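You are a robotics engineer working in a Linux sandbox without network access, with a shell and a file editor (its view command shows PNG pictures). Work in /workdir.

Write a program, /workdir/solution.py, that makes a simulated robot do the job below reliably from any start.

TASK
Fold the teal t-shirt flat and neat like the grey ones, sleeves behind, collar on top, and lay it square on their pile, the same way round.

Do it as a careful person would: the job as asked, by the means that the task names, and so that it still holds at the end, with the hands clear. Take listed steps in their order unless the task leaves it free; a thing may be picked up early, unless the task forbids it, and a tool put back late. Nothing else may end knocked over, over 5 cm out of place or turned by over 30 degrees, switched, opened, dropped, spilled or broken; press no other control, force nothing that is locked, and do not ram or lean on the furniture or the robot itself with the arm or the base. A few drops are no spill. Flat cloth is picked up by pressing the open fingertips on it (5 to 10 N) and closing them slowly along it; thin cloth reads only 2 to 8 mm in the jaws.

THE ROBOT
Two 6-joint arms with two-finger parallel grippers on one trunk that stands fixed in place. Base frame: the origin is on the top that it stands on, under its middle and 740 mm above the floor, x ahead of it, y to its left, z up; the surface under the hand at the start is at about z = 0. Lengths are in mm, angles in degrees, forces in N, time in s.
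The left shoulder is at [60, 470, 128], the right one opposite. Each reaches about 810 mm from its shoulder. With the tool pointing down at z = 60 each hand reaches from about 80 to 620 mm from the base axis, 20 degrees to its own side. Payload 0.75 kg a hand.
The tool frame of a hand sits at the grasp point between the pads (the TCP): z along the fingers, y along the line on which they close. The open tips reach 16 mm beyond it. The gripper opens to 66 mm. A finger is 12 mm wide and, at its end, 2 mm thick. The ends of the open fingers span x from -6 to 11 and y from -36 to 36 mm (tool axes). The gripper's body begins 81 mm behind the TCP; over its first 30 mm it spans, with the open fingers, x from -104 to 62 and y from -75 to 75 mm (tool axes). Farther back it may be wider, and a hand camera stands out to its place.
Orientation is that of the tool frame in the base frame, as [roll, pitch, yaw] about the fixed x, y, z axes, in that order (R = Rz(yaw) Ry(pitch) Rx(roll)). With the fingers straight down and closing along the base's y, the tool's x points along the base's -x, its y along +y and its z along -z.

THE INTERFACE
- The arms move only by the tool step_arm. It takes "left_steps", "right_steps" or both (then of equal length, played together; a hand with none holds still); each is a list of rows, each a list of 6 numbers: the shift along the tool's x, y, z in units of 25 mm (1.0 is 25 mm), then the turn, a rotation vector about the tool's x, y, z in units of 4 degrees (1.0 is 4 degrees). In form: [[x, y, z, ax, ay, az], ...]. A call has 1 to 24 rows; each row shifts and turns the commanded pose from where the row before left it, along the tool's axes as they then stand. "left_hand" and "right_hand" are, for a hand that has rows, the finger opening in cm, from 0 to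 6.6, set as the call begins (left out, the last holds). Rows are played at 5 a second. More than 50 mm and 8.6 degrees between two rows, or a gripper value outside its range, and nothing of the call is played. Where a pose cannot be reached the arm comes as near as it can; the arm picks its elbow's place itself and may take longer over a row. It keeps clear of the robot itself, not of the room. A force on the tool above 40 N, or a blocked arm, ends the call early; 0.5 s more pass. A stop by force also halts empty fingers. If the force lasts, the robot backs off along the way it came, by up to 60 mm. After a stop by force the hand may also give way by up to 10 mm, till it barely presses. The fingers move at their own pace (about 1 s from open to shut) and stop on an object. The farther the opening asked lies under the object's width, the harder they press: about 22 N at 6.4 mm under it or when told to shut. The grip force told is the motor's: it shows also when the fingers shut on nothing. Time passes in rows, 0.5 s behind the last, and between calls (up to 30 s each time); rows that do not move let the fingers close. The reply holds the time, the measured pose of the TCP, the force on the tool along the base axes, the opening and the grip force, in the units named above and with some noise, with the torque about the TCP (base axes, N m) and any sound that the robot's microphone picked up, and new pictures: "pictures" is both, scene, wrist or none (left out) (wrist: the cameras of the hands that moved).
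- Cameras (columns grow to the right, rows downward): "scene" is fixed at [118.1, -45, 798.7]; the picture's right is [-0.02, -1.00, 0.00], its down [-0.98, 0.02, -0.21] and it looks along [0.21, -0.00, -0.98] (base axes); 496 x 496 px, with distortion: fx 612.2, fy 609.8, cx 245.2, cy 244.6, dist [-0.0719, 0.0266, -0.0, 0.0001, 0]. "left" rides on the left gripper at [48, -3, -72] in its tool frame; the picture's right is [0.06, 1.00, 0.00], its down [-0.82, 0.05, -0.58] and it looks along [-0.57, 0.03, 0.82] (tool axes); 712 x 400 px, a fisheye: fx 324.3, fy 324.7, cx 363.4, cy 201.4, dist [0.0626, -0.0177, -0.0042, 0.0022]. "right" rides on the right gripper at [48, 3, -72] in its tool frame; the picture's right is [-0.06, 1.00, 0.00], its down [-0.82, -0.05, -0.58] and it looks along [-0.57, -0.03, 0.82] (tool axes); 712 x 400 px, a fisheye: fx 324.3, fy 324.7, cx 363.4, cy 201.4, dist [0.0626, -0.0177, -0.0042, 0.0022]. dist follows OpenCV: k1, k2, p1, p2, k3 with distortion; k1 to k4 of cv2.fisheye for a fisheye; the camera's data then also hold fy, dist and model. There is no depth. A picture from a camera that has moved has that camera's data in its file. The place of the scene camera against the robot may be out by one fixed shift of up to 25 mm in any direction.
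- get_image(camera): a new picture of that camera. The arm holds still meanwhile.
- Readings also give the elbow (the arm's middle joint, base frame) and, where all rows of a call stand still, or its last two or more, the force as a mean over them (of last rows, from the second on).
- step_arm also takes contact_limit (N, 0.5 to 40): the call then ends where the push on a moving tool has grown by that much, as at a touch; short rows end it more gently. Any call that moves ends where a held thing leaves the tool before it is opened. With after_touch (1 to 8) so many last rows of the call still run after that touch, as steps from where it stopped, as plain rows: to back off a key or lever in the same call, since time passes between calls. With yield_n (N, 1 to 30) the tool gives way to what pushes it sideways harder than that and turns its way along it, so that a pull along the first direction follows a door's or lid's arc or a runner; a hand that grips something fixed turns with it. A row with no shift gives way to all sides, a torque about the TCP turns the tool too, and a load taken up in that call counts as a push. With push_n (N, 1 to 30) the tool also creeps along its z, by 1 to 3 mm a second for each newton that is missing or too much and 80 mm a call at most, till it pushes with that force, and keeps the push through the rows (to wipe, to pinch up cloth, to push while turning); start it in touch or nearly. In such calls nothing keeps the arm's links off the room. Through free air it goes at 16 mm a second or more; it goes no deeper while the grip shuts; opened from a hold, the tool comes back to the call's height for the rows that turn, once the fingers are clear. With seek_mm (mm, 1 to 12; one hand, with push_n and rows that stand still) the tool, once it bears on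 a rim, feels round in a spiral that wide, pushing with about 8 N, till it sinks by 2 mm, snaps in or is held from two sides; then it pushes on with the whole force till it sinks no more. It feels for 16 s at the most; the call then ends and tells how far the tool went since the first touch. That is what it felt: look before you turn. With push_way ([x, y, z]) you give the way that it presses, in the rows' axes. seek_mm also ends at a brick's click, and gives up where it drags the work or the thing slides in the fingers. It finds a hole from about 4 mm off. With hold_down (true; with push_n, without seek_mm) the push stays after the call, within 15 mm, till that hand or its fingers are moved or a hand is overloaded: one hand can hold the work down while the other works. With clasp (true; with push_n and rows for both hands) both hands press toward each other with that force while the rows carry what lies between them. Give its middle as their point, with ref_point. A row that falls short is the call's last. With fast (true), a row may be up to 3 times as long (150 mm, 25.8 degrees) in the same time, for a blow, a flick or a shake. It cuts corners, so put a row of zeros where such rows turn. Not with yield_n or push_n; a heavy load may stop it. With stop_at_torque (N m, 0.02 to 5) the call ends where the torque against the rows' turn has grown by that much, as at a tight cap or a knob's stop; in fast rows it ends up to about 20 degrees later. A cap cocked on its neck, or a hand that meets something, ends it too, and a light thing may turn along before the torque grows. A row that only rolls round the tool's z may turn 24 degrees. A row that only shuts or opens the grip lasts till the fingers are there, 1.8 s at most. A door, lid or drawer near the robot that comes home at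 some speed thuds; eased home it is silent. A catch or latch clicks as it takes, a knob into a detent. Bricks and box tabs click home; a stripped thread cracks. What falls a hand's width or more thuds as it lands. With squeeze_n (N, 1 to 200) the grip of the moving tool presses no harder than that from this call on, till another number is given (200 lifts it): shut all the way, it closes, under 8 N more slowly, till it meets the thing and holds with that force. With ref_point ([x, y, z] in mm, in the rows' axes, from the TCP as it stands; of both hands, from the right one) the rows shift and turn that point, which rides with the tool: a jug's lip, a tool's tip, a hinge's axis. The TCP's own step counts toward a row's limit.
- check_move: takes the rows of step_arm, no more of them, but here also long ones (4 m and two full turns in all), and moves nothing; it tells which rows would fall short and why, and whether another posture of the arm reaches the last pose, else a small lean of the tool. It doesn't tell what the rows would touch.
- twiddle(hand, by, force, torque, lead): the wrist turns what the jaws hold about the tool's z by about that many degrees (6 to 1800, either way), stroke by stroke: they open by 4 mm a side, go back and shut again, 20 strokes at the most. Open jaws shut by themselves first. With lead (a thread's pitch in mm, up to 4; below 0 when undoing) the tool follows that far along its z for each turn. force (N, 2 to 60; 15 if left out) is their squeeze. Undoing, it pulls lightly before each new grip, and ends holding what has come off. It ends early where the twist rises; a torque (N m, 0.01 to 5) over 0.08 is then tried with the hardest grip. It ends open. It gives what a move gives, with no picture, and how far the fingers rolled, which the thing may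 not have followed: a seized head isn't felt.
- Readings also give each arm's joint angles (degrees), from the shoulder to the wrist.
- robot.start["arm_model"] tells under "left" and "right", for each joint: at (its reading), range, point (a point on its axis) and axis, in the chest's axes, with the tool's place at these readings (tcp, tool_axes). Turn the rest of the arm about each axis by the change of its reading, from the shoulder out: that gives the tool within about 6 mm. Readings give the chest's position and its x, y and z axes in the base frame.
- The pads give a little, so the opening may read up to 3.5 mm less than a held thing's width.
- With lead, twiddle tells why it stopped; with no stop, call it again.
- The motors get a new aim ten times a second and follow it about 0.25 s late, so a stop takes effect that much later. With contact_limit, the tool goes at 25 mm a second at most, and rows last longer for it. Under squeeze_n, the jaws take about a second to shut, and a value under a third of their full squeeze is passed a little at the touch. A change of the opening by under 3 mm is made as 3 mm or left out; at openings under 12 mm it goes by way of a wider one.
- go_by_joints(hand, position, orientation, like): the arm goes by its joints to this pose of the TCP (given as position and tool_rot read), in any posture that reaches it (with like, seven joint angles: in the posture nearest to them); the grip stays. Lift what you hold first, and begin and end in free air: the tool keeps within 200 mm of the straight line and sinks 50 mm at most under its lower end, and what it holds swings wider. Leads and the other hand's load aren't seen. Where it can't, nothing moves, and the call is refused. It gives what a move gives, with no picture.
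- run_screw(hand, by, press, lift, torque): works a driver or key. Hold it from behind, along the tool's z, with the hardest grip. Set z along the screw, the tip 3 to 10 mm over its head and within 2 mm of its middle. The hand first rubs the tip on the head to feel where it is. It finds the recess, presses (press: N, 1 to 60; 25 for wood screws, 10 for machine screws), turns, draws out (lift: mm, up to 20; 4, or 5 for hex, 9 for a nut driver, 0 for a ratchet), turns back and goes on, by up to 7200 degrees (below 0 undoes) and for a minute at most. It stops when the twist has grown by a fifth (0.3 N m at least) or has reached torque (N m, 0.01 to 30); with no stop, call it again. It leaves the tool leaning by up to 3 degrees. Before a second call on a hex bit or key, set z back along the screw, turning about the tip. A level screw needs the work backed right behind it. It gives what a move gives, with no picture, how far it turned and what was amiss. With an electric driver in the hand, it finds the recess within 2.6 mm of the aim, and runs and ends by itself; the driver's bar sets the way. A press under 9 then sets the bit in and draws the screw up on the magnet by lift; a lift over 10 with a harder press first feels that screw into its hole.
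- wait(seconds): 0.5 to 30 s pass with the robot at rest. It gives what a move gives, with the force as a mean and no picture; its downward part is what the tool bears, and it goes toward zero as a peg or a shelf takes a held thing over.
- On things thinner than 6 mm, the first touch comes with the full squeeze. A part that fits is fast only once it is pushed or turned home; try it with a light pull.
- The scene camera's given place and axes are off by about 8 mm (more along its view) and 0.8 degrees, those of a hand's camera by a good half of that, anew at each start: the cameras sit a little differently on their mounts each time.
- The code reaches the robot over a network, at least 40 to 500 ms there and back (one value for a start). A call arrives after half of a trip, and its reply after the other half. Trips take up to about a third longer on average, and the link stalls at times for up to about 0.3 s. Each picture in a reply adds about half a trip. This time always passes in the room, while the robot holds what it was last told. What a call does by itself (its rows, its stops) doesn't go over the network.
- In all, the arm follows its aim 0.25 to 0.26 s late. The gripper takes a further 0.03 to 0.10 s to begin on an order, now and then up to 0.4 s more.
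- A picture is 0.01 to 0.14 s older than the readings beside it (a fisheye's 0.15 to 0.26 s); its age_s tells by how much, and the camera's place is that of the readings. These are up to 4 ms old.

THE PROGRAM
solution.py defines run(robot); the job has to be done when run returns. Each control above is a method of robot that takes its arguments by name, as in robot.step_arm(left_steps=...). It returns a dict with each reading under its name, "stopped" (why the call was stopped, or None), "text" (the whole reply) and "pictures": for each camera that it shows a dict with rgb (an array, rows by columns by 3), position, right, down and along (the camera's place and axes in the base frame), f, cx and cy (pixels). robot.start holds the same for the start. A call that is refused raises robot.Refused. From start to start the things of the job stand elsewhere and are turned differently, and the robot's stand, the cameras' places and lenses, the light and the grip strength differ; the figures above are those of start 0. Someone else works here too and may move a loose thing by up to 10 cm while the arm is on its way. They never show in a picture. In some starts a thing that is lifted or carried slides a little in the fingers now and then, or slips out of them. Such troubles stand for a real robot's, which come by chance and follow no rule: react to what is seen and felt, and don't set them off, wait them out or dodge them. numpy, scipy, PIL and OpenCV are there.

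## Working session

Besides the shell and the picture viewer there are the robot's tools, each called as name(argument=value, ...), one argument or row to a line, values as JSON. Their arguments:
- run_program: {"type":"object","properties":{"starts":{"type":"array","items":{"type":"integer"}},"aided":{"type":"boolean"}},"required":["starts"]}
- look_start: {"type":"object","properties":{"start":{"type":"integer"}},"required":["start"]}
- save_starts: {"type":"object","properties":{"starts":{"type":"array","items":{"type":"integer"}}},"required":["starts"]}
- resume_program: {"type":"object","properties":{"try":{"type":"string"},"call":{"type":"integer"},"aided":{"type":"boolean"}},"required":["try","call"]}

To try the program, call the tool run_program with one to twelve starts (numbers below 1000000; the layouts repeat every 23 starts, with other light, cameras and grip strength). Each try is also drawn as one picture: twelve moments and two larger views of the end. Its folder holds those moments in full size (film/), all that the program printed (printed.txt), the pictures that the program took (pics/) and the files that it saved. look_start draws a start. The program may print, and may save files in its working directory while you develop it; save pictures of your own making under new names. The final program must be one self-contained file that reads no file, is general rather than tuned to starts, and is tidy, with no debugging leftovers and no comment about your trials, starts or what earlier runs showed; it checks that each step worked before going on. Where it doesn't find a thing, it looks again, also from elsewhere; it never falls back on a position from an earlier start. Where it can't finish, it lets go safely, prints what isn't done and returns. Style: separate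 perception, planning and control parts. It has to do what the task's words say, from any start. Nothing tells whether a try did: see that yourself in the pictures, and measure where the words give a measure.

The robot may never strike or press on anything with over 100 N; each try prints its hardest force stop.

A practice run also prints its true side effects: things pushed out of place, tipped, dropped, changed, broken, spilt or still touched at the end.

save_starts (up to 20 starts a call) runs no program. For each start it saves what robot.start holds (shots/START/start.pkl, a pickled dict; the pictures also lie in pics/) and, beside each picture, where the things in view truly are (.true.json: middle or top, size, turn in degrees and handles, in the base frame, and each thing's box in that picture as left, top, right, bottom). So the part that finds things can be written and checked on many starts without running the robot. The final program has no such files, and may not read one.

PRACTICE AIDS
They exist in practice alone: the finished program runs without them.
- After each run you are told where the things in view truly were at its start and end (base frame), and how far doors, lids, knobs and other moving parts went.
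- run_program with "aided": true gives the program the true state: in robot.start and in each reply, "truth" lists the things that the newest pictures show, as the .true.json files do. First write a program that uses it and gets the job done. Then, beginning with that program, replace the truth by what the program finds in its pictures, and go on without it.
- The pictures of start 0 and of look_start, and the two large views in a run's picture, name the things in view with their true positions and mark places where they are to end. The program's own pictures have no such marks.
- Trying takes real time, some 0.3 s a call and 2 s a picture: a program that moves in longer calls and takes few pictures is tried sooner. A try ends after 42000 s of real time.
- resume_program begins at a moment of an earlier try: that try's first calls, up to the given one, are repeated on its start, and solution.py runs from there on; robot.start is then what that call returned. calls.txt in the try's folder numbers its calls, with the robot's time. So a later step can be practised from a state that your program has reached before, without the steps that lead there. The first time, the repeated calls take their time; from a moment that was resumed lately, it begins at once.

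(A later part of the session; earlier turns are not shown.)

```bash
cd /workdir; cat dev/ops.py; cat dev/ops2.py; cat dev/dry.py
```

```text
def spin(axis,deg): return Rot.from_rotvec(A(*axis[:2],0)/np.linalg.norm(axis[:2])*np.radians(deg)).as_matrix()
PARK=dict(left=T([240,400,200],tool(-45)),right=T([200,-450,330],tool(45)))
def g1(b,t,y=-140):
    n,a,l,L,yaw=shirt_frame(t)
    ps=n+a*32+l*110; ph=n+a*(L-20)+l*97
    D=np.linalg.norm(ph-ps)-2; ang0=np.degrees(np.arctan2(*(ph-ps)[::-1]))
    pl=need('left',ph,yaw-10); pr=-10; print('pitch',pl,pr)
    def P(c,ang,z,pl,pr,twl=0,twr=0,lean=0):
        d=e2(ang)*D/2
        return T([*(c+d),z],tool(ang+twl,pl,lean)),T([*(c-d),z],tool(ang+twr,pr,lean))
    b.go('pre',left=T([*(ph-A(60,-30)),130],tool(yaw-10,pl)),right=T([*(ps+A(40,-80)),130],tool(yaw+10,pr)))
    b.pinch({'left':(ph,tool(yaw-10,pl)),'right':(ps,tool(yaw+10,pr))},gap=2.6)
    c=(ps+ph)/2
    seq(b,'lift',[P(c-l*15,ang0,40,pl,pr,-10,10),P(A(330,c[1]-70),ang0+20,200,10,0,-10,0),P(A(290,-80),60,350,0,0,-25,0),P(A(230,y),90,410,-10,10,-30,0)],step=40)
    seq(b,'near',[P(A(85,y),90,400,-10,10,-30,0)],step=25,hold=2,pictures='both')
    seq(b,'lay1',[P(A(85,y),90,370,-10,10,-30,0),P(A(285,y),90,180,-10,0,0,0,20)],step=25)
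    seq(b,'lay2',[P(A(450,y),90,32,-25,0,0,0,20),P(A(487,y),89.5,12,-25,0,0,0,20)],step=25,pictures='both')
    b.still(HANDS,2,'open',left_hand=2.6,right_hand=2.6)
    return seq(b,'up',[P(A(490,y),90,60,-25,0,0,0,15),(PARK['left'],PARK['right'])],pictures='scene')
def fold2(b,t):
    c=np.array(t['own_corners'],float)[:,:2]; hc,tip=c[0],c[3]; neck=A(*t['neck'][:2])
    ang=89.; a=e2(ang); m=e2(ang+90)
    cd=unit(0.875*a-0.48*m); sd=unit(0.48*a+0.875*m); md=unit(0.48*a-0.875*m)
    G={'left':(hc-22*a-5*m,m),'right':(tip+24*cd-1*sd,sd)}
    az={h:np.degrees(np.arctan2(*G[h][1][::-1])) for h in HANDS}
    def R(h,lean,tw=0): return spin(a,lean)@(tool(az[h]+90+tw) if h=='left' else tool(az[h]-90+tw))
    b.pinch({h:(G[h][0],R(h,0)) for h in HANDS},gap=3.4,pics='both')
    fold={'right':neck+122*m,'left':neck+100*m}
    ways={h:[] for h in HANDS}
    for ph in np.linspace(0,np.pi,13)[1:]:
        for h in HANDS:
            g=G[h][0]; r_=(g-fold[h])@m; k=ph/np.pi
            ways[h].append(T([*(g+m*(r_*(np.cos(ph)-1)+14*k)),4+(13 if h=='right' else 10)*k+.8*r_*np.sin(ph)],R(h,30*k,50*k if h=='right' else 0)))
    r=b.go('fold2',**ways,step=20,pictures='both'); b.truth(r)
    b.still(HANDS,2,'open',left_hand=1.6,right_hand=1.6)
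    tips={h:b.cmd[h][0]+16*b.cmd[h][1][:,2] for h in HANDS}
    r=b.go('sweep',left=T(tips['left']+A(*(-25*m),0),R('left',10)),right=T(tips['right']+A(*(55*md),0),R('right',10,50)),step=10,pictures='both'); b.truth(r)
    up={h:(b.cmd[h][0]+A(0,0,60),None) for h in HANDS}
    r=b.go('up',left=[up['left'],PARK['left']],right=[up['right'],PARK['right']],pictures='both'); b.truth(r); return r
def az(v): return np.degrees(np.arctan2(v[1],v[0]))
def flipway(edge,n,fwd,org,m,z1,lean=30,follow=.7,bite=24,over=0,arc=.8,N=12,z0=4):
    """edge pinch (inward normal n, tool forward fwd) carried over the line through org; m points to the flap"""
    g=edge+n*bite; r=(g-org)@m; out=[]; m3=A(*m,0); Z=A(0,0,1); a3=np.cross(m3,Z)
    for ph in np.linspace(0,np.pi,N+1)[1:]:
        k=ph/np.pi; F=Rot.from_rotvec(a3*ph).as_matrix(); e=F@A(*fwd,0)
        R=tool(az(e),follow*np.degrees(np.arcsin(e[2])))
        n1=Rot.from_rotvec(a3*np.pi).as_matrix()@A(*n,0); f1=Rot.from_rotvec(a3*np.pi).as_matrix()@A(*fwd,0)
        side=np.sign(np.cross(f1,n1)[2]); R=R@Rot.from_euler('x',-side*lean*k,degrees=True).as_matrix()
        p=g+m*(r*(np.cos(ph)-1)-over*k)-n*(bite-7)*(1-k)**2
        out.append(T([*p,z0+(z1-z0)*k+arc*r*np.sin(ph)],R))
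    return out,n1[:2]
def track(b,hands=HANDS):
    for h in hands: b.cmd[h]=(b.meas(h)[0],b.cmd[h][1])
def tseq(b,tag,L_,**k):
    track(b); return seq(b,tag,L_,**k)
PK=dict(left=T([260,400,200],tool(-60)),right=T([220,-470,300],tool(45)))
def line(c,ang,z,D,pl=0,pr=0,lean=0,kr=1):
    """left at +D/2 along ang; pl>0, pr>0: fingers toward +ang; lean>0: fingers toward ang+90"""
    d=e2(ang)*D/2; c=A(*c)
    return T([*(c+d),z],tool(ang-180,-pl,-lean)),T([*(c-d),z],tool(ang,pr,lean*kr))
def c1(b,t,X=160,Y=-100):
    n,a,l,L,yaw=shirt_frame(t)
    ps=n+a*32+l*104; ph=n+a*(L-22)+l*102
    D=np.linalg.norm(ph-ps); ang=az(ph-ps); c=(ps+ph)/2
    pl=need('left',ph,ang); pr=0
    P=lambda c,an,z,lean=0,p=pl:line(c,an,z,D,p,pr,lean,.4)
    L_,R_=P(c,ang,130)
    b.go('pre',left=[T([400,230,200],tool(-90)),L_],right=[T([250,-100,200],tool(0)),R_])
    b.pinch({'left':(ph,L_[1]),'right':(ps,R_[1])})
    D-=3
    seq(b,'lift',[P(c-l*15,ang,55)],step=30)
    seq(b,'lift',[P((330,c[1]-70),ang+20,220),P((350,Y),60,390,-15,0),P((450,Y),90,405,-35,-10),P((X+375,Y),90,405,-40,-10)],step=45,hold=1)
    seq(b,'lay',[P((X+325,Y),90,335,-40,-10),P((X+185,Y),90,180,-30),P((X+75,Y),90,72,-22,0),P((X+15,Y),90,20,-18,0),P((X,Y),90,12,-18,0)],step=28)
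    b.still(HANDS,1,'open',left_hand=2.6,right_hand=2.6)
    return seq(b,'up',[P((X-10,Y),90,60,-10,0),(PK['left'],PK['right'])],step=48,pictures='scene')
def c2(b,n,yaw,L=483):
    a=e2(yaw); l=e2(yaw+90)
    ps=n+a*32-l*104; ph=n+a*(L-22)-l*102; D=np.linalg.norm(ph-ps); c=(ps+ph)/2
    P=lambda d,z,lean=0:line(c+l*d,yaw,z,D,0,0,lean)
    L_,R_=P(0,0)
    b.pinch({'left':(ph,L_[1]),'right':(ps,R_[1])}); D-=3
    seq(b,'lift',[P(25,45)],step=30)
    seq(b,'lay',[P(100,115,15),P(170,190,25),P(160,160,30),P(90,90,35),P(20,22,35),P(0,12,35)],step=24)
    b.still(HANDS,1,'open',left_hand=2.6,right_hand=2.6)
    return seq(b,'up',[P(-25,55,35),(PK['left'],PK['right'])],step=48,pictures='scene')
def cross(n,yaw,u,z,lean=0,D=168,pf=0,kr=1):
    """left hand near, right hand far; lean>0: fingers toward the hem"""
    c=n+e2(yaw)*u; m=e2(yaw+90)*D/2
    return T([*(c+m),z],tool(yaw-90,pf+12,lean)),T([*(c-m),z],tool(yaw-90,pf,lean*kr))
def tuck(b,n,yaw,u=372,d=105,h=128):
    pf=need('right',n+e2(yaw)*u-e2(yaw+90)*84,yaw-90,9)
    P=lambda u,z,lean=0:cross(n,yaw,u,z,lean,pf=pf)
    L_,R_=P(u,80); xy=lambda p:(p[0]+16*p[1][:,2])[:2]
    b.go('pre',left=L_,right=R_,step=48)
    b.pinch({'left':(xy(L_),L_[1]),'right':(xy(R_),R_[1])},zt=9)
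    seq(b,'lift',[P(u-20,45)],step=30)
    seq(b,'lift',[P(u-d,h,-20)],step=25,pictures='both')
    seq(b,'lay',[P(u-d+15,h-28,-25),P(u-15,25,-20),P(u+3,14,-15)],step=20)
    b.still(HANDS,1,'open',left_hand=2.6,right_hand=2.6)
    return seq(b,'up',[P(u+20,70,-10),(PK['left'],PK['right'])],step=48,pictures='scene')
def half(b,n,yaw,way,u=238):
    P=lambda u,z,lean=0:cross(n,yaw,u,z,lean,kr=0)
    L_,R_=P(u,80); xy=lambda p:(p[0]+16*p[1][:,2])[:2]
    b.go('pre',left=L_,right=R_,step=48)
    b.pinch({'left':(xy(L_),L_[1]),'right':(xy(R_),R_[1])},zt=9)
    seq(b,'lift',[P(u+np.sign(way[0][0])*10,45)],step=30)
    seq(b,'lift',[P(u+a,z,ln) for a,z,ln in way[:2]],step=28,pictures='both')
    seq(b,'lay',[P(u+a,z,ln) for a,z,ln in way[2:]],step=24)
    b.still(['right'],1,'open',right_hand=2.6)
    p,R=b.cmd['right']
    r=b.go('up',right=[(p+A(0,-10,60),R),look('right',[380,280,30],480,75,32)],step=48,pictures='both'); b.truth(r)
def carry(b,yaw,pile,z,k=.3):
    g=b.tip('left')[:2]; g1=A(*pile[:2])+A(112,84)
    P=tow(g,yaw+37,g1,37,k=k); print(P.round())
    way=[T([p[0],p[1],min(z,30+18*i)],tool(p[2]-127,0,-15)) for i,p in enumerate(P)]
    for i in range(20,25): way[i]=T([*P[i][:2],np.interp(i,[19,24],[z,68])],way[i][1])
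    for i in range(0,24,8):
        b.truth(b.go('tow',left=way[i+1:i+9],step=30,pictures='scene')); b.truth(b.call('get_image',None,camera='right'))
    b.still(['left'],1,'open',left_hand=2.6)
    b.truth(b.go('up',left=[T([*(g1+A(10,0)),120],tool(-90)),T([pile[0]-100,pile[1],330],tool(0,-18))],left_hand=2.6,pictures='wrist')); b.pic('right')
    b.truth(b.go('up',left=T([pile[0]-20,pile[1]-100,330],tool(90,-18)),left_hand=6.6,pictures='wrist'))
def trail(pts,h0,off=45.,L=145.,step=20.):
    """hitch points along a polyline with the heading that the towed packet takes"""
    pts=np.array(pts,float); s=np.r_[0,np.cumsum(np.linalg.norm(np.diff(pts,axis=0),axis=1))]; n=int(np.ceil(s[-1]/step))
    P=np.array([np.interp(np.linspace(0,s[-1],n+1),s,pts[:,i]) for i in range(2)]).T; h=h0; out=[]
    for a,c in zip(P[:-1],P[1:]):
        eq=az(c-a)-off; h=eq+2*np.degrees(np.arctan(np.tan(np.radians(h-eq)/2)*np.exp(-np.linalg.norm(c-a)/L))); out.append([*c,h])
    return np.array(out)
def endlook(b,pile):
    b.truth(b.go('up',left=[(b.cmd['left'][0]+A(10,0,70),None)],step=30))
    b.truth(b.go('up',left=[T([pile[0]-10,pile[1]-70,270],tool(0,-18)),T([pile[0]-10,pile[1]-70,270],tool(90,-18))],left_hand=6.6,hold=1,pictures='wrist')); b.pic('right')

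BODY=np.array([[62,75,-81],[62,-75,-81],[-40,75,-81],[-40,-75,-81],[-104,25,-81],[-104,-25,-81],[-130,25,-120],[-130,-25,-120],[0,75,-111],[0,-75,-111]])
def polegap(h,p,R):
    B=p+BODY@R.T; d=(np.hypot(B[:,0],B[:,1])-np.where(B[:,2]<70,55,25)).min()
    w=(p-200*R[:,2])[:2]; S=SH[h][:2]; t=np.linspace(0,1,30)[:,None]
    return min(d,np.linalg.norm(np.vstack([S+(w-S)*t,w+((p-90*R[:,2])[:2]-w)*t]),axis=1).min()-65)
def posture(h,xy,a0):
    o=[]
    for tw in range(-35,36,5):
        for p in range(-40,41,2):
            P,R=T([*xy,4],tool(a0+tw,p))
            o.append((tw*tw*1.5+p*p+300*max(0,np.linalg.norm(P-200*R[:,2]-SH[h])-587)+40*max(0,45-polegap(h,P,R)),tw,p))
    return min(o)[1:]
def ln(c,ang,z,D,pl=0,pr=0,lean=0,kr=1,tl=0,tr=0):
    d=e2(ang)*D/2; c=A(*c)
    return T([*(c+d),z],tool(ang-180+tl,-pl,-lean)),T([*(c-d),z],tool(ang+tr,pr,lean*kr))
def c1(b,t,vl,X=160,Y=-100):
    n,a,l,L,yaw=shirt_frame(t)
    ps=n+a*32+l*106; ph=n+a*(L-22)+l*vl
    D=np.linalg.norm(ph-ps); ang=az(ph-ps); c=(ps+ph)/2
    tl,pl=posture('left',ph,ang-180); pl=-pl; tr,pr=posture('right',ps,ang); print('posture',tl,pl,tr,pr)
    P=lambda c,an,z,lean=0,p=pl,q=0,k=.6:ln(c,an,z,D,p,q,lean,.4,tl*k,tr*k)
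    L_,R_=P(c,ang,130,q=pr,k=1)
    b.go('pre',left=[T([400,230,200],tool(-90)),L_],right=[T([250,-100,200],tool(0)),R_])
    b.pinch({'left':(ph,L_[1]),'right':(ps,R_[1])})
    D-=3
    seq(b,'lift',[P(c-l*15,ang,55,q=pr,k=1)],step=30)
    seq(b,'lift',[P((max(345,c[0]+15),c[1]-60),ang+20,220,q=pr*.5),P((360,Y),60,390,-15,0),P((450,Y),90,405,-35,-10),P((X+375,Y),90,405,-40,-10)],step=45,hold=1)
    seq(b,'lay',[P((X+325,Y),90,335,-40,-10),P((X+185,Y),90,180,-30),P((X+75,Y),90,72,-22,0),P((X+15,Y),90,20,-18,0),P((X,Y),90,12,-18,0)],step=28)
    b.still(HANDS,1,'open',left_hand=2.6,right_hand=2.6)
    return seq(b,'up',[P((X-10,Y),90,60,-10,0),(PK['left'],PK['right'])],step=48,pictures='scene')
def c2(b,n,yaw,vr,L=483):
    a=e2(yaw); l=e2(yaw+90)
    ps=n+a*32-l*106; ph=n+a*(L-22)-l*vr; D=np.linalg.norm(ph-ps); c=(ps+ph)/2; ang=az(ph-ps)
    P=lambda d,z,lean=0:line(c+l*d,ang,z,D,0,0,lean)
    L_,R_=P(0,0)
    b.pinch({'left':(ph,L_[1]),'right':(ps,R_[1])}); D-=3
    seq(b,'lift',[P(25,45)],step=30)
    seq(b,'lay',[P(100,115,15),P(170,190,25),P(160,160,30),P(90,90,35),P(20,22,35),P(0,12,35)],step=24)
    b.still(HANDS,1,'open',left_hand=2.6,right_hand=2.6)
    return seq(b,'up',[P(-25,55,35),(PK['left'],PK['right'])],step=48,pictures='scene')
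def crossv(n,yaw,u,z,v,lean=0,kr=1,side=0):
    c=n+e2(yaw)*u-e2(yaw+90)*side; m=e2(yaw+90); k=max(0,168-v[0]-v[1])
    return T([*(c+m*v[0]),z],tool(yaw-90,12+.3*k,lean)),T([*(c-m*v[1]),z],tool(yaw-90,-.25*k,lean*kr))
xy=lambda p:(p[0]+16*p[1][:,2])[:2]
def tuck(b,n,yaw,v,u=372,d=105,h=128):
    P=lambda u,z,lean=0:crossv(n,yaw,u,z,v,lean)
    L_,R_=P(u,80)
    b.go('pre',left=L_,right=R_,step=48)
    b.pinch({'left':(xy(L_),L_[1]),'right':(xy(R_),R_[1])},zt=9)
    seq(b,'lift',[P(u-20,45)],step=30)
    seq(b,'lay',[P(u-d,h,-20),P(u-d+15,h-28,-25),P(u-15,25,-20),P(u+3,14,-15)],step=22)
    b.still(HANDS,1,'open',left_hand=2.6,right_hand=2.6)
    return seq(b,'up',[P(u+20,70,-10),(PK['left'],PK['right'])],step=48,pictures='scene')
def half(b,n,yaw,v,side,u=245,ut=372):
    e=2*(ut-u)+14
    P=lambda a,z,lean=0:crossv(n,yaw,u+a,z,v,lean,0,side*np.clip(a/(e-60),0,1))
    L_,R_=P(0,80)
    b.go('pre',left=L_,right=R_,step=48)
    b.pinch({'left':(xy(L_),L_[1]),'right':(xy(R_),R_[1])},zt=9)
    seq(b,'lift',[P(10,45)],step=30)
    seq(b,'lay',[P(50,110),P(e-110,135,-15),P(e-55,115,-15),P(e-10,50,-15),P(e,22,-15)],step=26)
    b.still(['right'],1,'open',right_hand=2.6)
    p,R=b.cmd['right']
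    r=b.go('up',right=[(p+A(0,-10,60),R),T([330,-150,250],tool(20))],step=48,pictures='scene'); b.truth(r)
def carry(b,yaw,pile,z=70,hd=-1):
    g0=b.tip('left')[:2]; g1=A(*pile[:2])+A(112,86); nrm=e2(az(g1-g0)+90)
    P=min((trail([g0,(g0+g1)/2+w*nrm,g1],yaw,off=41) for w in range(-80,81,4)),key=lambda P:abs(P[-1,2]-hd)); n=len(P); print(P[::4].round())
    Z=np.interp(np.arange(n),[0,4,n-4,n-1],[35,z,z,62])
    way=[T([p[0],p[1],zz],tool(p[2]-90,0,-20)) for p,zz in zip(P,Z)]
    b.go('look',right=look('right',[380,330,30],480,80,38),right_hand=6.6)
    for i in range(0,n,15):
        b.truth(b.go('tow',left=way[i:i+15],step=30)); b.truth(b.call('get_image',None,camera='right'))
    b.still(['left'],1,'open',left_hand=2.6); endlook(b,pile)
"""kinematic dry run: python3 dry.py [run call]"""
import sys, json, pickle, glob, numpy as np
ns={}; exec(open('/workdir/solution.py').read(),ns)
Rot=ns['Rot']
import os; os.chdir('/workdir/tmp')
BODY=np.array([[62,75,-81],[62,-75,-81],[-40,75,-81],[-40,-75,-81],[-104,25,-81],[-104,-25,-81],[-130,25,-120],[-130,-25,-120]])
def pole(h,p,R):
    B=p+np.vstack([BODY,[[0,35,16],[0,-35,16],[0,75,-111],[0,-75,-111]]])@R.T; d=(np.hypot(B[:,0],B[:,1])-np.where(B[:,2]<70,55,25)).min()
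    w=(p-200*R[:,2])[:2]; S=ns['SH'][h][:2]; t=np.linspace(0,1,30)[:,None]
    return min(d,np.linalg.norm(np.vstack([S+(w-S)*t,w+((p-90*R[:,2])[:2]-w)*t]),axis=1).min()-65)
class Fake:
    def __init__(s,start=int(os.environ.get('S',13))):
        s.start=pickle.load(open(f'/workdir/shots/{start}/start.pkl','rb'))
        s.start['truth']=json.load(open(f'/workdir/shots/{start}/pics/000_left.true.json'))['things']
        s.p={h:(np.array(s.start[h+'_position']),ns['tool'](0)) for h in('left','right')}; s.t=0
        if len(sys.argv)>1:
            d=pickle.load(open(glob.glob(f'/workdir/runs/{sys.argv[1]}*/cmds.pkl')[0],'rb'))
            ks=list(d); k=ks[int(sys.argv[2])-1] if int(sys.argv[2])>0 else ks[-1]
            s.p=dict(d[k]); s.start.update(s.reply()); s.start.update(clock=k[0],left_position=list(k[1]),right_position=list(k[2]))
    def reply(s):
        r=dict(s.start); r['clock']=round(s.t,1); r['text']='clock'; r.pop('truth',None)
        for h,(p,R) in s.p.items(): r[h+'_position']=list(p.round(1)); r[h+'_tool_rot']=list(Rot.from_matrix(R).as_euler('xyz',degrees=True))
        return r
    def step_arm(s,**k):
        n=0;o=''
        for h in s.p:
            p,R=s.p[h]; Q=[]; cl=999; po=999
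            for row in k.get(h+'_steps',[]):
                row=np.array(row); assert np.linalg.norm(row[:3])<=2.001 and np.linalg.norm(row[3:])<=2.15,row
                p=p+R@row[:3]*25; R=R@Rot.from_rotvec(row[3:]*4,degrees=True).as_matrix(); Q.append(ns['joints'](h,p,R)); cl=min(cl,(p+BODY@R.T)[:,2].min()); po=min(po,pole(h,p,R))
            s.p[h]=(p,R); n=max(n,len(Q))
            if Q: o+=f" {h[0]} j5 {np.abs(Q)[:,3].max():.0f} j6 {np.max(Q,0)[4]:.0f} j7 {np.min(Q,0)[5]:.0f}..{np.max(Q,0)[5]:.0f} el {np.max(Q,0)[2]:.0f} tilt {np.degrees(np.arccos(min(1,-R[2,2]))):.0f} clear {cl:.0f} pole {po:.0f}"
        s.t+=n*.2+.6; print(f'DRY n={n}',o); return s.reply()
    def get_image(s,**k): return s.reply()
    def wait(s,**k): return s.reply()
ns['Bot'].show=lambda s,t:print(t,end=' ^\n') if 0 else None
ns['run'](Fake())
```

```bash
cd /workdir; cat dev/ortho.py dev/grid.py dev/mont.py dev/hem.py; ls runs | tail -20; ls runs/043_*; ls runs/043_start0/pics; cat runs/043_start0/log.txt | head -150
```

```text
import sys, json, glob, numpy as np, cv2
def project(cam,P):
    d=P-np.array(cam['position']); X=d@np.array(cam['right']); Y=d@np.array(cam['down']); Z=d@np.array(cam['along'])
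    k=cam['dist']
    if cam['model']=='fisheye':
        r=np.hypot(X,Y)+1e-9; t=np.arctan2(r,Z); td=t*(1+k[0]*t**2+k[1]*t**4+k[2]*t**6+k[3]*t**8); x=X/r*td; y=Y/r*td
        x=np.where(t<1.35,x,1e3)
    else:
        x=X/Z; y=Y/Z; r2=x*x+y*y; g=1+k[0]*r2+k[1]*r2*r2; x=x*g; y=y*g
    return cam['f']*x+cam['cx'],cam['fy']*y+cam['cy']
def ortho(f,x0,x1,y0,y1,z=4,res=1.):
    cam=json.load(open(f[:-4]+'.json')); im=cv2.imread(f)
    xs=np.arange(x1,x0,-res); ys=np.arange(y1,y0,-res); X,Y=np.meshgrid(xs,ys,indexing='ij')
    u,v=project(cam,np.stack([X,Y,0*X+z],-1))
    o=cv2.remap(im,u.astype('f4'),v.astype('f4'),cv2.INTER_CUBIC)
    for x in range(int(np.ceil(x0/100))*100,int(x1),100):
        cv2.putText(o,str(x),(0,int((x1-x)/res)),0,.4,(0,0,255))
        for y in range(int(np.ceil(y0/100))*100,int(y1),100):
            cv2.drawMarker(o,(int((y1-y)/res),int((x1-x)/res)),(0,0,255),0,6)
            cv2.putText(o,str(y),(int((y1-y)/res),10),0,.4,(0,0,255))
    cv2.putText(o,f.split('/')[-1][:-4],(30,o.shape[0]-5),0,.45,(255,255,255))
    return o
if __name__=='__main__':
    # ortho.py x0 x1 y0 y1 z res run:name ...
    a=[float(v) for v in sys.argv[1:7]]; ims=[]
    for s in sys.argv[7:]:
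        r,n=s.split(':'); d=r.replace('.','_start') if '.' in r else r+'_*'
        ims.append(ortho(glob.glob(f'/workdir/runs/{d}/pics/{n}*.png')[0],*a)); cv2.putText(ims[-1],r,(160,ims[-1].shape[0]-5),0,.45,(255,255,255))
    c=max(1,1500//ims[0].shape[1]); c=min(c,len(ims))
    while len(ims)%c: ims.append(0*ims[0])
    cv2.imwrite('/workdir/tmp/o.png',np.vstack([np.hstack(ims[i:i+c]) for i in range(0,len(ims),c)]))
"""grid.py RUN cam idx,idx.. x0 x1 y0 y1 z res : ortho views, one column a start, idx = n-th picture of that camera (negative from the end)"""
import sys,glob,numpy as np,cv2
sys.path.insert(0,'/workdir/dev'); from ortho import ortho
run,cam,idx=sys.argv[1:4]; a=[float(v) for v in sys.argv[4:10]]; ims=[]
D=sorted(glob.glob(f'/workdir/runs/{run}_start*'),key=lambda s:int(s.split('start')[1]))
if len(sys.argv)>10: D=[d for d in D if d.split('start')[1] in sys.argv[10].split(',')]
for i in idx.split(','):
    for d in D:
        F=sorted(glob.glob(f'{d}/pics/*_{cam}.png'))
        try: o=ortho(F[int(i)],*a)
        except IndexError: o=0*ortho(F[0],*a)
        cv2.putText(o,d.split('start')[1],(o.shape[1]-50,o.shape[0]-5),0,.55,(0,255,255),2); ims.append(o)
c=max(1,min(1600//ims[0].shape[1],len(D)))
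if c<len(D): c=int(np.ceil(len(D)/np.ceil(len(D)/c)))
while len(ims)%c: ims.append(0*ims[0])
cv2.imwrite('/workdir/tmp/o.png',np.vstack([np.hstack(ims[i:i+c]) for i in range(0,len(ims),c)]))
import sys, numpy as np, cv2
# usage: mont.py out cols scale files...   (hand pictures are turned upright with a trailing ^)
out,cols,sc=sys.argv[1],int(sys.argv[2]),float(sys.argv[3]); ims=[]
for f in sys.argv[4:]:
    rot=f.endswith('^'); f=f.rstrip('^'); im=cv2.imread(f)
    if rot: im=im[::-1,::-1]
    im=cv2.resize(im,None,fx=sc,fy=sc,interpolation=cv2.INTER_AREA if sc<1 else cv2.INTER_CUBIC)
    cv2.putText(im,f.split('/')[-1][:-4],(4,14),0,.5,(0,0,255),1); ims.append(im)
rows=[]
for i in range(0,len(ims),cols):
    r=ims[i:i+cols]; H=max(a.shape[0] for a in r)
    rows.append(np.hstack([np.pad(a,((0,H-a.shape[0]),(0,0),(0,0))) for a in r]))
W=max(r.shape[1] for r in rows)
cv2.imwrite(out,np.vstack([np.pad(r,((0,0),(0,W-r.shape[1]),(0,0))) for r in rows]))
import sys,glob,re,numpy as np
for d in sorted(glob.glob(f'/workdir/runs/{sys.argv[1]}_start*'),key=lambda s:int(s.split('start')[1])):
    tag='';o=[];var='';gaps=[];lines=open(d+'/log.txt').read().split('\n')
    for i,l in enumerate(lines):
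        m=re.match(r'\[(\d+)\] (\S+)',l)
        if m:
            if tag=='close': gaps.append('/'.join(re.search(r'gap=(\S+)',lines[i+k]).group(1) for k in (1,2)))
            tag=m.group(2)
        if l.startswith('VARIANT'): var=l[8:]
        if 'TRUTH' in l and tag=='up':
            t=eval(l.split('TRUTH')[1]); c=np.array(t['own_corners'],float); n=np.array(t['neck'],float)
            if n[0]>300 and n[1]>250: f=lambda p:'%3.0f,%3.0f'%(p[0]-n[0],p[1]-n[1])
            else: f=lambda p:'%3.0f,%3.0f'%(p[1]-n[1],n[0]-p[0])
            s=f"z{t['top_z']:2d} R{f(c[0])} L{f(c[1])}"
            if not o or o[-1]!=s: o.append(s)
    print('%2s %-10s'%(d.split('start')[1],var),' | '.join(o[1:5]),' ',' '.join(gaps))
038_start3
038_start5
038_start6
038_start9
039_start15
040_start15
041_start15
042_start15
043_start0
043_start12
043_start15
043_start16
043_start19
043_start20
043_start21
043_start22
043_start3
043_start5
043_start6
043_start9
runs/043_start0:
calls.txt
cmds.pkl
film
film.png
log.txt
pics
printed.txt
solution.py

runs/043_start12:
calls.txt
cmds.pkl
film
film.png
log.txt
pics
printed.txt
solution.py

runs/043_start15:
calls.txt
cmds.pkl
film
film.png
log.txt
pics
printed.txt
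solution.py

runs/043_start16:
calls.txt
cmds.pkl
film
film.png
log.txt
pics
printed.txt
solution.py

runs/043_start19:
calls.txt
cmds.pkl
film
film.png
log.txt
pics
printed.txt
solution.py

runs/043_start20:
calls.txt
cmds.pkl
film
film.png
log.txt
pics
printed.txt
solution.py

runs/043_start21:
calls.txt
cmds.pkl
film
film.png
log.txt
pics
printed.txt
solution.py

runs/043_start22:
calls.txt
cmds.pkl
film
film.png
log.txt
pics
printed.txt
solution.py

runs/043_start3:
calls.txt
cmds.pkl
film
film.png
log.txt
pics
printed.txt
solution.py

runs/043_start5:
calls.txt
cmds.pkl
film
film.png
log.txt
pics
printed.txt
solution.py

runs/043_start6:
calls.txt
cmds.pkl
film
film.png
log.txt
pics
printed.txt
solution.py

runs/043_start9:
calls.txt
cmds.pkl
film
film.png
log.txt
pics
printed.txt
solution.py
000_left.json
000_left.png
000_right.json
000_right.png
000_scene.json
000_scene.png
001_left.json
001_left.png
018_scene.json
018_scene.png
030_scene.json
030_scene.png
044_scene.json
044_scene.png
VARIANT e,78
   GREY [430.0, 408.0, 31.0] 91.0
   GREY [422.0, 403.0, 10.0] 89.0
   TRUTH {'centre': [317, -9, 2], 'top_z': 8, 'own_corners': [[592, -167, 2], [559, 196, 3], [166, 253, 3], [216, -294, 3]], 'lies_open': 1, 'neck': [94, -29, 2]}
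[1] look t=4.2 rt=4 stop=None
    l tip=[423. 337. 268.] e=[ 4. -1. -2.] r=[ 0.3  1.5 -0.8] w=511 F=[ 4. -2.  3.] gap=65.9 gf=0.0
    r tip=[ 304. -178.  243.] e=[-0.  0.  0.] r=[-0.7  0.6  0. ] w=507 F=[1. 0. 0.] gap=65.9 gf=0.0
posture 0 10 0 -6
[2] pre t=9.8 rt=8 stop=None
    l tip=[411. 221. 196.] e=[-2.  2.  2.] r=[0.6 1.  0.1] w=518 F=[-3.  2. -1.] gap=65.9 gf=0.0
    r tip=[238. -84. 193.] e=[ 0. -0. -0.] r=[-0.9  0.2  0.2] w=513 F=[-1. -4. -1.] gap=65.9 gf=0.0
[3] pre t=12.6 rt=10 stop=None
    l tip=[543. 107. 129.] e=[-1. -1. -1.] r=[0.6 1.1 0. ] w=570 F=[-5.  4. -1.] gap=65.9 gf=0.1
    r tip=[115.  76. 128.] e=[-1. -3. -2.] r=[-1.2  0.   0.1] w=567 F=[-1. -5. -1.] gap=65.9 gf=0.1
[4] over t=13.7 rt=10 stop=None
    l tip=[541. 108.  53.] e=[-4. -1. -1.] r=[ 0.6  0.7 -0.4] w=585 F=[-6.  5. -2.] gap=39.9 gf=0.0
    r tip=[114.  77.  53.] e=[-2. -2. -1.] r=[-0.9  0.3 -0.1] w=574 F=[-1. -6. -2.] gap=39.9 gf=0.0
[5] low t=14.9 rt=11 stop=None
    l tip=[540. 107.  15.] e=[-4. -1. -1.] r=[ 0.5  0.8 -0.4] w=586 F=[-6.  4.  0.] gap=39.9 gf=0.1
    r tip=[114.  79.  18.] e=[-2. -1.  2.] r=[-0.6  0.2 -0.2] w=568 F=[0. 1. 1.] gap=39.9 gf=0.1
[6] settle t=15.8 rt=22 stop=None
    l tip=[545. 107.   9.] e=[ 0. -1.  0.] r=[ 0.5  0.8 -0.5] w=589 F=[-5.  5. -1.] gap=39.9 gf=0.0
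    r tip=[115.  79.   8.] e=[-1. -0. -1.] r=[-0.6  0.2  0. ] w=567 F=[0. 1. 2.] gap=39.9 gf=0.1
[7] press t=17.4 rt=65 stop=None
    l tip=[548. 105.   2.] e=[ 3. -3. -7.] r=[ 0.2  0.4 -0.6] w=589 F=[-7.  5.  8.] gap=40.1 gf=0.2
    r tip=[115.  81.   1.] e=[-1.  2. -8.] r=[0.1 0.1 0.2] w=565 F=[ 1.  1. 13.] gap=39.5 gf=0.0
[8] close t=24.1 rt=271 stop=None
    l tip=[552. 106.   1.] e=[ 7. -2. -8.] r=[ 0.  -0.  -0.4] w=590 F=[ 1. -1. 10.] gap=4.6 gf=6.0
    r tip=[116.  82.   1.] e=[-0.  2. -9.] r=[0.4 0.1 0.1] w=564 F=[-0. -2.  9.] gap=3.1 gf=21.9
[9] lift t=25.5 rt=303 stop=None
    l tip=[541.  96.  43.] e=[ -3.   3. -12.] r=[ 1.3  2.  -0.4] w=585 F=[ 7. -5. -1.] gap=4.4 gf=5.7
    r tip=[119.  59.  42.] e=[  0.  -5. -13.] r=[-2.7  0.6  0.2] w=562 F=[ 1.  1. -2.] gap=3.1 gf=22.3
   GREY [422.0, 403.0, 10.0] 89.0
   GREY [430.0, 408.0, 31.0] 91.0
   TRUTH {'centre': [314, -8, 7], 'top_z': 57, 'own_corners': [[586, -157, 2], [558, 159, 2], [157, 211, 2], [206, -275, 2]], 'lies_open': 0.92, 'neck': [93, -9, 2]}
[10] lift t=30.6 rt=389 stop=None
    l tip=[531. 106. 410.] e=[-4.  0.  6.] r=[ 0.2  0.7 -0.7] w=565 F=[-1. -0.  0.] gap=4.2 gf=4.7
    r tip=[ 536. -318.  411.] e=[1. 3. 6.] r=[-0.2  0.8  0.3] w=570 F=[-1. -0.  0.] gap=2.9 gf=22.1
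   TRUTH {'centre': [554, -127, 288], 'top_z': 422, 'own_corners': [[598, 137, 164], [519, 127, 339], [545, -261, 242], [633, -244, 66]], 'lies_open': 0.24, 'neck': [543, -344, 316]}
[11] lay t=35.6 rt=453 stop=None
    l tip=[159. 107.  21.] e=[-1.  2.  9.] r=[-0.1  0.1 -0.6] w=377 F=[-0.  0.  1.] gap=4.0 gf=4.5
    r tip=[ 160. -323.   22.] e=[ 0. -1. 10.] r=[-0.6  0.4  0.1] w=199 F=[2. 3. 1.] gap=2.9 gf=21.7
   GREY [422.0, 403.0, 10.0] 89.0
   GREY [430.0, 408.0, 31.0] 91.0
   TRUTH {'centre': [273, -134, 6], 'top_z': 33, 'own_corners': [[411, 131, 2], [220, 120, 1], [305, -267, 1], [516, -251, 3]], 'lies_open': 0.77, 'neck': [245, -356, 2]}
[12] open t=36.9 rt=468 stop=None
    l tip=[159. 108.  20.] e=[-1.  3.  8.] r=[ 0.2  0.1 -0.5] w=376 F=[-0. -1.  0.] gap=26.0 gf=0.0
    r tip=[ 160. -323.   22.] e=[ 0. -2. 10.] r=[-0.6  0.2 -0. ] w=199 F=[ 2.  3. -0.] gap=26.0 gf=0.1
[13] up t=39.5 rt=481 stop=None
    l tip=[258. 401. 202.] e=[-2.  1.  2.] r=[ 0.2  0.6 -0.5] w=359 F=[-0. -0. -1.] gap=26.0 gf=0.1
    r tip=[ 215. -471.  305.] e=[-4. -1.  5.] r=[-0.1  0.7 -0. ] w=424 F=[-2. -1. -3.] gap=26.0 gf=0.2
   GREY [430.0, 408.0, 31.0] 91.0
   GREY [422.0, 403.0, 10.0] 89.0
   TRUTH {'centre': [273, -135, 4], 'top_z': 21, 'own_corners': [[409, 131, 2], [219, 118, 2], [305, -267, 1], [516, -251, 3]], 'lies_open': 0.77, 'neck': [245, -356, 2]}
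   GREY [430.0, 408.0, 31.0] 91.0
   GREY [422.0, 403.0, 10.0] 89.0
   TRUTH {'centre': [273, -135, 4], 'top_z': 21, 'own_corners': [[409, 131, 2], [219, 118, 2], [305, -267, 1], [516, -251, 3]], 'lies_open': 0.77, 'neck': [245, -356, 2]}
[14] over t=42.0 rt=482 stop=None
    l tip=[298. 116.  62.] e=[-6.  9.  8.] r=[ 0.8  0.7 -0.1] w=456 F=[-2.  2. -0.] gap=39.9 gf=0.1
    r tip=[ 347. -326.   59.] e=[-2. -5.  4.] r=[-0.6  1.  -0.3] w=357 F=[-2. -2. -1.] gap=39.9 gf=0.0
[15] low t=43.3 rt=483 stop=None
    l tip=[303. 110.  27.] e=[-2.  2. 10.] r=[ 0.3  0.2 -0. ] w=451 F=[ 1. -0.  1.] gap=39.9 gf=0.0
    r tip=[ 352. -323.   25.] e=[ 2. -3.  9.] r=[-0.2  0.4 -0.2] w=348 F=[ 0. -0.  2.] gap=39.9 gf=0.1
[16] settle t=44.4 rt=486 stop=None
    l tip=[304. 108.   8.] e=[-0.  0. -1.] r=[ 0.3  0.2 -0.1] w=449 F=[1. 0. 2.] gap=39.9 gf=0.1
    r tip=[ 350. -321.    9.] e=[ 0. -1. -0.] r=[-0.2  0.4 -0. ] w=341 F=[ 0. -1.  2.] gap=39.9 gf=0.0
[17] press t=46.0 rt=506 stop=None
    l tip=[306. 105.   1.] e=[ 1. -2. -8.] r=[-0.5 -0.3 -0. ] w=447 F=[-0.  2. 17.] gap=39.7 gf=0.1
    r tip=[ 352. -320.    2.] e=[ 2.  0. -7.] r=[ 0.1 -0.3 -0.2] w=339 F=[-3. -1. 17.] gap=39.1 gf=0.1
[18] close t=52.6 rt=669 stop=None
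    l tip=[309. 104.   1.] e=[ 4. -3. -9.] r=[-0.9 -0.8 -0.3] w=447 F=[ 2. -1. 14.] gap=3.8 gf=5.2
    r tip=[ 353. -319.    2.] e=[ 3.  1. -8.] r=[ 0.3 -0.5 -0.1] w=339 F=[ 1.  0. 12.] gap=3.6 gf=22.2
[19] lift t=53.9 rt=695 stop=None
    l tip=[274. 109.  40.] e=[-5.  4. -5.] r=[ 1.1  0.5 -0.5] w=443 F=[ 3. -3. -2.] gap=2.5 gf=3.0
    r tip=[ 323. -321.   46.] e=[-2. -1.  1.] r=[-0.4  0.8 -0. ] w=334 F=[ 3.  2. -1.] gap=3.4 gf=22.1
   GREY [422.0, 403.0, 10.0] 89.0
   GREY [430.0, 408.0, 31.0] 91.0
   TRUTH {'centre': [264, -136, 10], 'top_z': 58, 'own_corners': [[361, 123, 8], [219, 117, 2], [307, -268, 1], [460, -263, 3]], 'lies_open': 0.63, 'neck': [265, -354, 2]}
[20] lay t=59.1 rt=796 stop=None
    l tip=[297. 110.  15.] e=[-8.  4.  2.] r=[ 0.7  0.3 -0.3] w=506 F=[-3.  2.  0.] gap=2.5 gf=3.5
    r tip=[ 344. -319.   18.] e=[-5. -1.  6.] r=[-0.4  0.7 -0.2] w=446 F=[-4. -2.  0.] gap=3.4 gf=21.7
   GREY [422.0, 403.0, 10.0] 89.0
   GREY [430.0, 408.0, 31.0] 91.0
   TRUTH {'centre': [234, -145, 12], 'top_z': 38, 'own_corners': [[193, 96, 14], [222, 110, 2], [317, -269, 1], [214, -284, 4]], 'lies_open': 0.46, 'neck': [260, -352, 2]}
[21] open t=60.2 rt=815 stop=None
    l tip=[297. 110.  14.] e=[-7.  4.  2.] r=[ 0.6  0.3 -0.3] w=507 F=[-2.  3.  0.] gap=25.6 gf=0.1
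    r tip=[ 344. -320.   18.] e=[-5. -1.  6.] r=[-0.3  0.8  0.2] w=447 F=[-4. -1.  0.] gap=26.5 gf=0.0
[22] up t=62.9 rt=835 stop=None
    l tip=[260. 401. 204.] e=[0. 1. 4.] r=[-0.2  0.5 -0.6] w=362 F=[ 3. -2.  1.] gap=25.6 gf=0.1
    r tip=[ 219. -469.  303.] e=[-1.  1.  2.] r=[0.4 1.1 0.6] w=423 F=[ 0.  0. -1.] gap=26.5 gf=0.0
   GREY [430.0, 408.0, 31.0] 91.0
   GREY [422.0, 403.0, 10.0] 89.0
   TRUTH {'centre': [234, -145, 11], 'top_z': 38, 'own_corners': [[192, 96, 14], [221, 110, 1], [316, -269, 1], [214, -284, 4]], 'lies_open': 0.46, 'neck': [259, -353, 2]}
   GREY [430.0, 408.0, 31.0] 91.0
   GREY [422.0, 403.0, 10.0] 89.0
   TRUTH {'centre': [234, -145, 11], 'top_z': 38, 'own_corners': [[192, 96, 14], [221, 110, 1], [316, -269, 1], [214, -284, 4]], 'lies_open': 0.46, 'neck': [259, -353, 2]}
[23] pre t=66.0 rt=837 stop=None
    l tip=[144.  34.  82.] e=[-7.  9.  2.] r=[ 0.6  0.5 -0.6] w=470 F=[-1.  4. -1.] gap=25.6 gf=0.0
    r tip=[291.  29.  79.] e=[-4. -6. -1.] r=[-1.5  0.5  0.3] w=576 F=[-2. -5. -1.] gap=26.5 gf=0.1
[24] over t=67.4 rt=838 stop=None
    l tip=[145.  31.  66.] e=[-6.  6.  7.] r=[ 0.2  0.2 -0.4] w=467 F=[-1. -1.  2.] gap=39.7 gf=0.0
    r tip=[291.  31.  59.] e=[-3. -5.  0.] r=[-0.7  0.3 -0.1] w=580 F=[-3. -7. -1.] gap=40.3 gf=0.1
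[25] low t=68.6 rt=838 stop=None
    l tip=[145.  30.  28.] e=[-6.  5.  7.] r=[ 0.2  0.2 -0.4] w=457 F=[ 2. -1.  1.] gap=39.7 gf=0.1
    r tip=[292.  32.  26.] e=[-3. -3.  5.] r=[-0.3  0.2 -0.4] w=576 F=[-0.  0.  1.] gap=40.3 gf=0.1
[26] settle t=69.7 rt=845 stop=None
    l tip=[147.  29.  10.] e=[-3.  4. -4.] r=[ 0.8  0.2 -0.7] w=457 F=[0. 3. 0.] gap=39.7 gf=0.1
    r tip=[292.  32.  11.] e=[-3. -3. -3.] r=[-0.8  0.5 -0.2] w=576 F=[-2. -5.  0.] gap=40.3 gf=0.0
[27] press t=71.5 rt=881 stop=None
    l tip=[149.  26.   4.] e=[ -1.   1. -10.] r=[ 0.3  0.2 -0.9] w=457 F=[-3.  6. 14.] gap=41.2 gf=3.7
    r tip=[294.  36.   1.] e=[ -1.  -0. -13.] r=[ 0.  -0.  -0.2] w=574 F=[ 1. -0.  4.] gap=40.3 gf=0.0
[28] close t=78.1 rt=1087 stop=None
    l tip=[151.  28.   3.] e=[  0.   3. -11.] r=[ 0.9 -0.2 -1.1] w=456 F=[-4. 10. 16.] gap=0.0 gf=12.6
    r tip=[293.  36.   1.] e=[ -2.   0. -14.] r=[-0.1  0.3  0. ] w=575 F=[-1. -2.  6.] gap=4.2 gf=6.3
[29] lift t=79.1 rt=1122 stop=None
    l tip=[153.   5.  46.] e=[ 2. -1.  1.] r=[ 0.8  0.  -0.5] w=489 F=[0. 4. 0.] gap=0.0 gf=12.2
    r tip=[294.  16.  37.] e=[-2.  1. -8.] r=[-2.   1.3 -0.1] w=573 F=[ 3.  5. -1.] gap=4.0 gf=5.4
   GREY [422.0, 403.0, 10.0] 89.0
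   GREY [430.0, 408.0, 31.0] 91.0
   TRUTH {'centre': [237, -138, 11], 'top_z': 52, 'own_corners': [[211, 87, 14], [223, 110, 2], [320, -253, 1], [219, -274, 4]], 'lies_open': 0.43, 'neck': [267, -341, 2]}
[30] lay t=81.4 rt=1184 stop=None
    l tip=[ 160. -129.  110.] e=[-1.  0.  0.] r=[ 1.1  0.3 -0.3] w=504 F=[-1.  4. -1.] gap=0.0 gf=12.3
    r tip=[ 307. -117.  108.] e=[ 1.  2. -2.] r=[-1.3  1.5  0.2] w=567 F=[ 4.  8. -0.] gap=3.8 gf=5.4
   TRUTH {'centre': [248, -157, 20], 'top_z': 121, 'own_corners': [[267, -77, 14], [276, 84, 12], [320, -253, 1], [219, -274, 4]], 'lies_open': 0.37, 'neck': [267, -341, 2]}
[31] lay t=84.4 rt=1264 stop=None
    l tip=[151.  24.  14.] e=[ 1. -4.  0.] r=[ 1.   0.1 -0.1] w=386 F=[-0. -2. -2.] gap=0.0 gf=12.5
    r tip=[299.  33.  21.] e=[ 4. -4.  7.] r=[-1.1  0.1 -0.1] w=592 F=[-2. -5.  0.] gap=3.8 gf=5.6
   GREY [422.0, 403.0, 10.0] 89.0
   GREY [430.0, 408.0, 31.0] 91.0
   TRUTH {'centre': [248, -144, 12], 'top_z': 43, 'own_corners': [[277, -59, 10], [264, 96, 13], [320, -252, 1], [219, -273, 4]], 'lies_open': 0.39, 'neck': [267, -341, 2]}
[32] open t=85.7 rt=1299 stop=None
    l tip=[152.  24.  14.] e=[ 2. -3. -0.] r=[ 1.  -0.1 -0.1] w=386 F=[-1. -3. -1.] gap=26.0 gf=0.0
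    r tip=[298.  35.  20.] e=[ 3. -3.  6.] r=[-0.8  0.5 -0.1] w=593 F=[-3. -8. -1.] gap=25.6 gf=0.1
[33] up t=89.5 rt=1332 stop=None
    l tip=[261. 393. 202.] e=[ 1. -7.  2.] r=[ 0.   0.7 -0.4] w=363 F=[-1.  0. -2.] gap=26.0 gf=0.1
    r tip=[ 222. -467.  309.] e=[2. 3. 9.] r=[-0.2  1.2 -0.3] w=430 F=[ 0. -0. -2.] gap=25.6 gf=0.0
   GREY [430.0, 408.0, 31.0] 91.0
   GREY [422.0, 403.0, 10.0] 89.0
   TRUTH {'centre': [247, -144, 12], 'top_z': 44, 'own_corners': [[278, -61, 8], [263, 95, 13], [320, -253, 1], [219, -273, 4]], 'lies_open': 0.39, 'neck': [267, -341, 2]}
   GREY [430.0, 408.0, 31.0] 91.0
   GREY [422.0, 403.0, 10.0] 89.0
   TRUTH {'centre': [247, -144, 12], 'top_z': 44, 'own_corners': [[278, -61, 8], [263, 95, 13], [320, -253, 1], [219, -273, 4]], 'lies_open': 0.39, 'neck': [267, -341, 2]}
[34] pre t=92.9 rt=1335 stop=None
    l tip=[ 153. -106.   83.] e=[-4.  2.  3.] r=[ 1.2  0.4 -0.4] w=581 F=[-1.  7. -0.] gap=26.0 gf=0.1
    r tip=[ 315. -101.   87.] e=[-0. -4.  7.] r=[-1.   0.7  0.2] w=491 F=[-3. -4. -0.] gap=25.6 gf=0.2
[35] over t=94.2 rt=1336 stop=None
    l tip=[ 154. -107.   64.] e=[-3.  1.  5.] r=[ 0.8 -0.1 -0.4] w=585 F=[ 1.  7. -1.] gap=39.9 gf=0.1
    r tip=[318. -97.  72.] e=[ 3.  0. 13.] r=[-0.4  0.3  0.1] w=488 F=[0. 0. 2.] gap=39.7 gf=0.1
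[36] low t=95.5 rt=1337 stop=None
    l tip=[ 154. -108.   24.] e=[-3. -0.  3.] r=[ 0.8 -0.2 -0.5] w=593 F=[-1.  8. -0.] gap=39.9 gf=0.0
```

```bash
cd /workdir; ls runs/043_start15/pics runs/043_start16/pics | tr '\n' ' '; python3 dev/grid.py 043 scene 0,1,2,3 0 640 -400 300 4 2.7 3,5,6,9,15,16; cp tmp/o.png tmp/o1.png; python3 dev/grid.py 043 scene 0,1,2,3 0 640 -400 300 4 2.7 0,12,19,20,21,22; cp tmp/o.png tmp/o2.png; python3 dev/hem.py 043
```

```text
runs/043_start15/pics: 000_left.json 000_left.png 000_right.json 000_right.png 000_scene.json 000_scene.png 001_left.json 001_left.png 018_scene.json 018_scene.png 030_scene.json 030_scene.png  runs/043_start16/pics: 000_left.json 000_left.png 000_right.json 000_right.png 000_scene.json 000_scene.png 001_left.json 001_left.png 018_scene.json 018_scene.png 030_scene.json 030_scene.png 044_scene.json 044_scene.png 054_left.json 054_left.png 054_right.json 054_right.png 058_right.json 058_right.png 058_scene.json 058_scene.png 061_right.json 061_right.png 064_right.json 064_right.png 066_right.json 066_right.png 071_left.json 071_left.png 072_right.json 072_right.png  0 e,78       z38 R449, 67 L463, 38 | z44 R280,-11 L436,  4   4.4/3.1 2.5/3.4 0.0/4.0 0.2/3.8
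 3 c,100      z25 R461, 27 L471, 62 | z39 R330,-22 L304, 77 | z55 R 82,-23 L 60, 68 | z79 R 59,-40 L 33, 38   3.3/4.3 4.3/4.0 4.3/3.0 4.3/2.6
 5 a,100      z27 R471, 12 L453, 44 | z32 R274,  6 L252, 83 | z59 R124,  2 L 60, 86 | z76 R100,-22 L 28, 60   3.1/3.5 3.9/4.2 2.6/4.5 3.8/6.6
 6 e,100      z23 R463, 40 L468, 51 | z34 R288,  8 L303, 72 | z52 R102, 11 L 68, 83 | z83 R 67,-18 L 30, 37   3.6/3.6 3.8/3.8 3.8/4.1 1.9/6.7
 9 e,100      z23 R459, 50 L467, 66 | z38 R289, 15 L287, 62 | z54 R 75,  8 L 77, 55 | z77 R 41,-33 L 45,  4   3.9/3.6 4.2/3.6 3.6/3.9 3.3/3.6
12 c,78       z27 R469, 39 L468, 74 | z35 R360,  3 L317, 70 | z55 R 68,-18 L 72, 48 | z96 R 20,-59 L 51, -1   3.8/4.0 4.2/3.6 6.5/3.6 4.3/3.5
15 a,78       z27 R465, 51 L471, 57   3.9/4.2 3.4/3.4 0.0/3.4
16 c,100      z23 R466, 28 L467, 56 | z41 R314, 23 L326, 83 | z54 R104, 21 L 67, 91 | z78 R 64,-23 L 46, 65   3.8/3.9 3.8/4.3 2.9/6.4 3.5/6.6
19 a,78       z41 R445, 55 L464, 50 | z43 R334, 48 L308,114 | z57 R 99, 40 L 61,104 | z86 R 69, 21 L 15, 70   3.0/3.8 2.4/4.1 3.0/2.7 3.0/3.2
20 a,100      z41 R458,  8 L450, -8 | z39 R281, 25 L296,  5 | z61 R102, 31 L101, 13 | z96 R 23,-94 L  3,-87   2.4/3.8 2.4/4.1 3.5/3.0 3.5/3.0
21 e,78       z22 R465, 51 L468, 72 | z34 R317,  7 L317, 61 | z57 R 80,-20 L 96, 29 | z81 R 35,-69 L 72,  4   3.8/3.8 3.2/3.2 3.8/3.5 4.1/3.5
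22 c,78       z29 R457, 62 L463, 74 | z38 R369,-10 L344, 86 | z60 R 74,-29 L 87, 69 | z75 R 50,-94 L 82, 22   3.8/1.7 3.8/3.8 4.7/3.4 3.5/4.1
```

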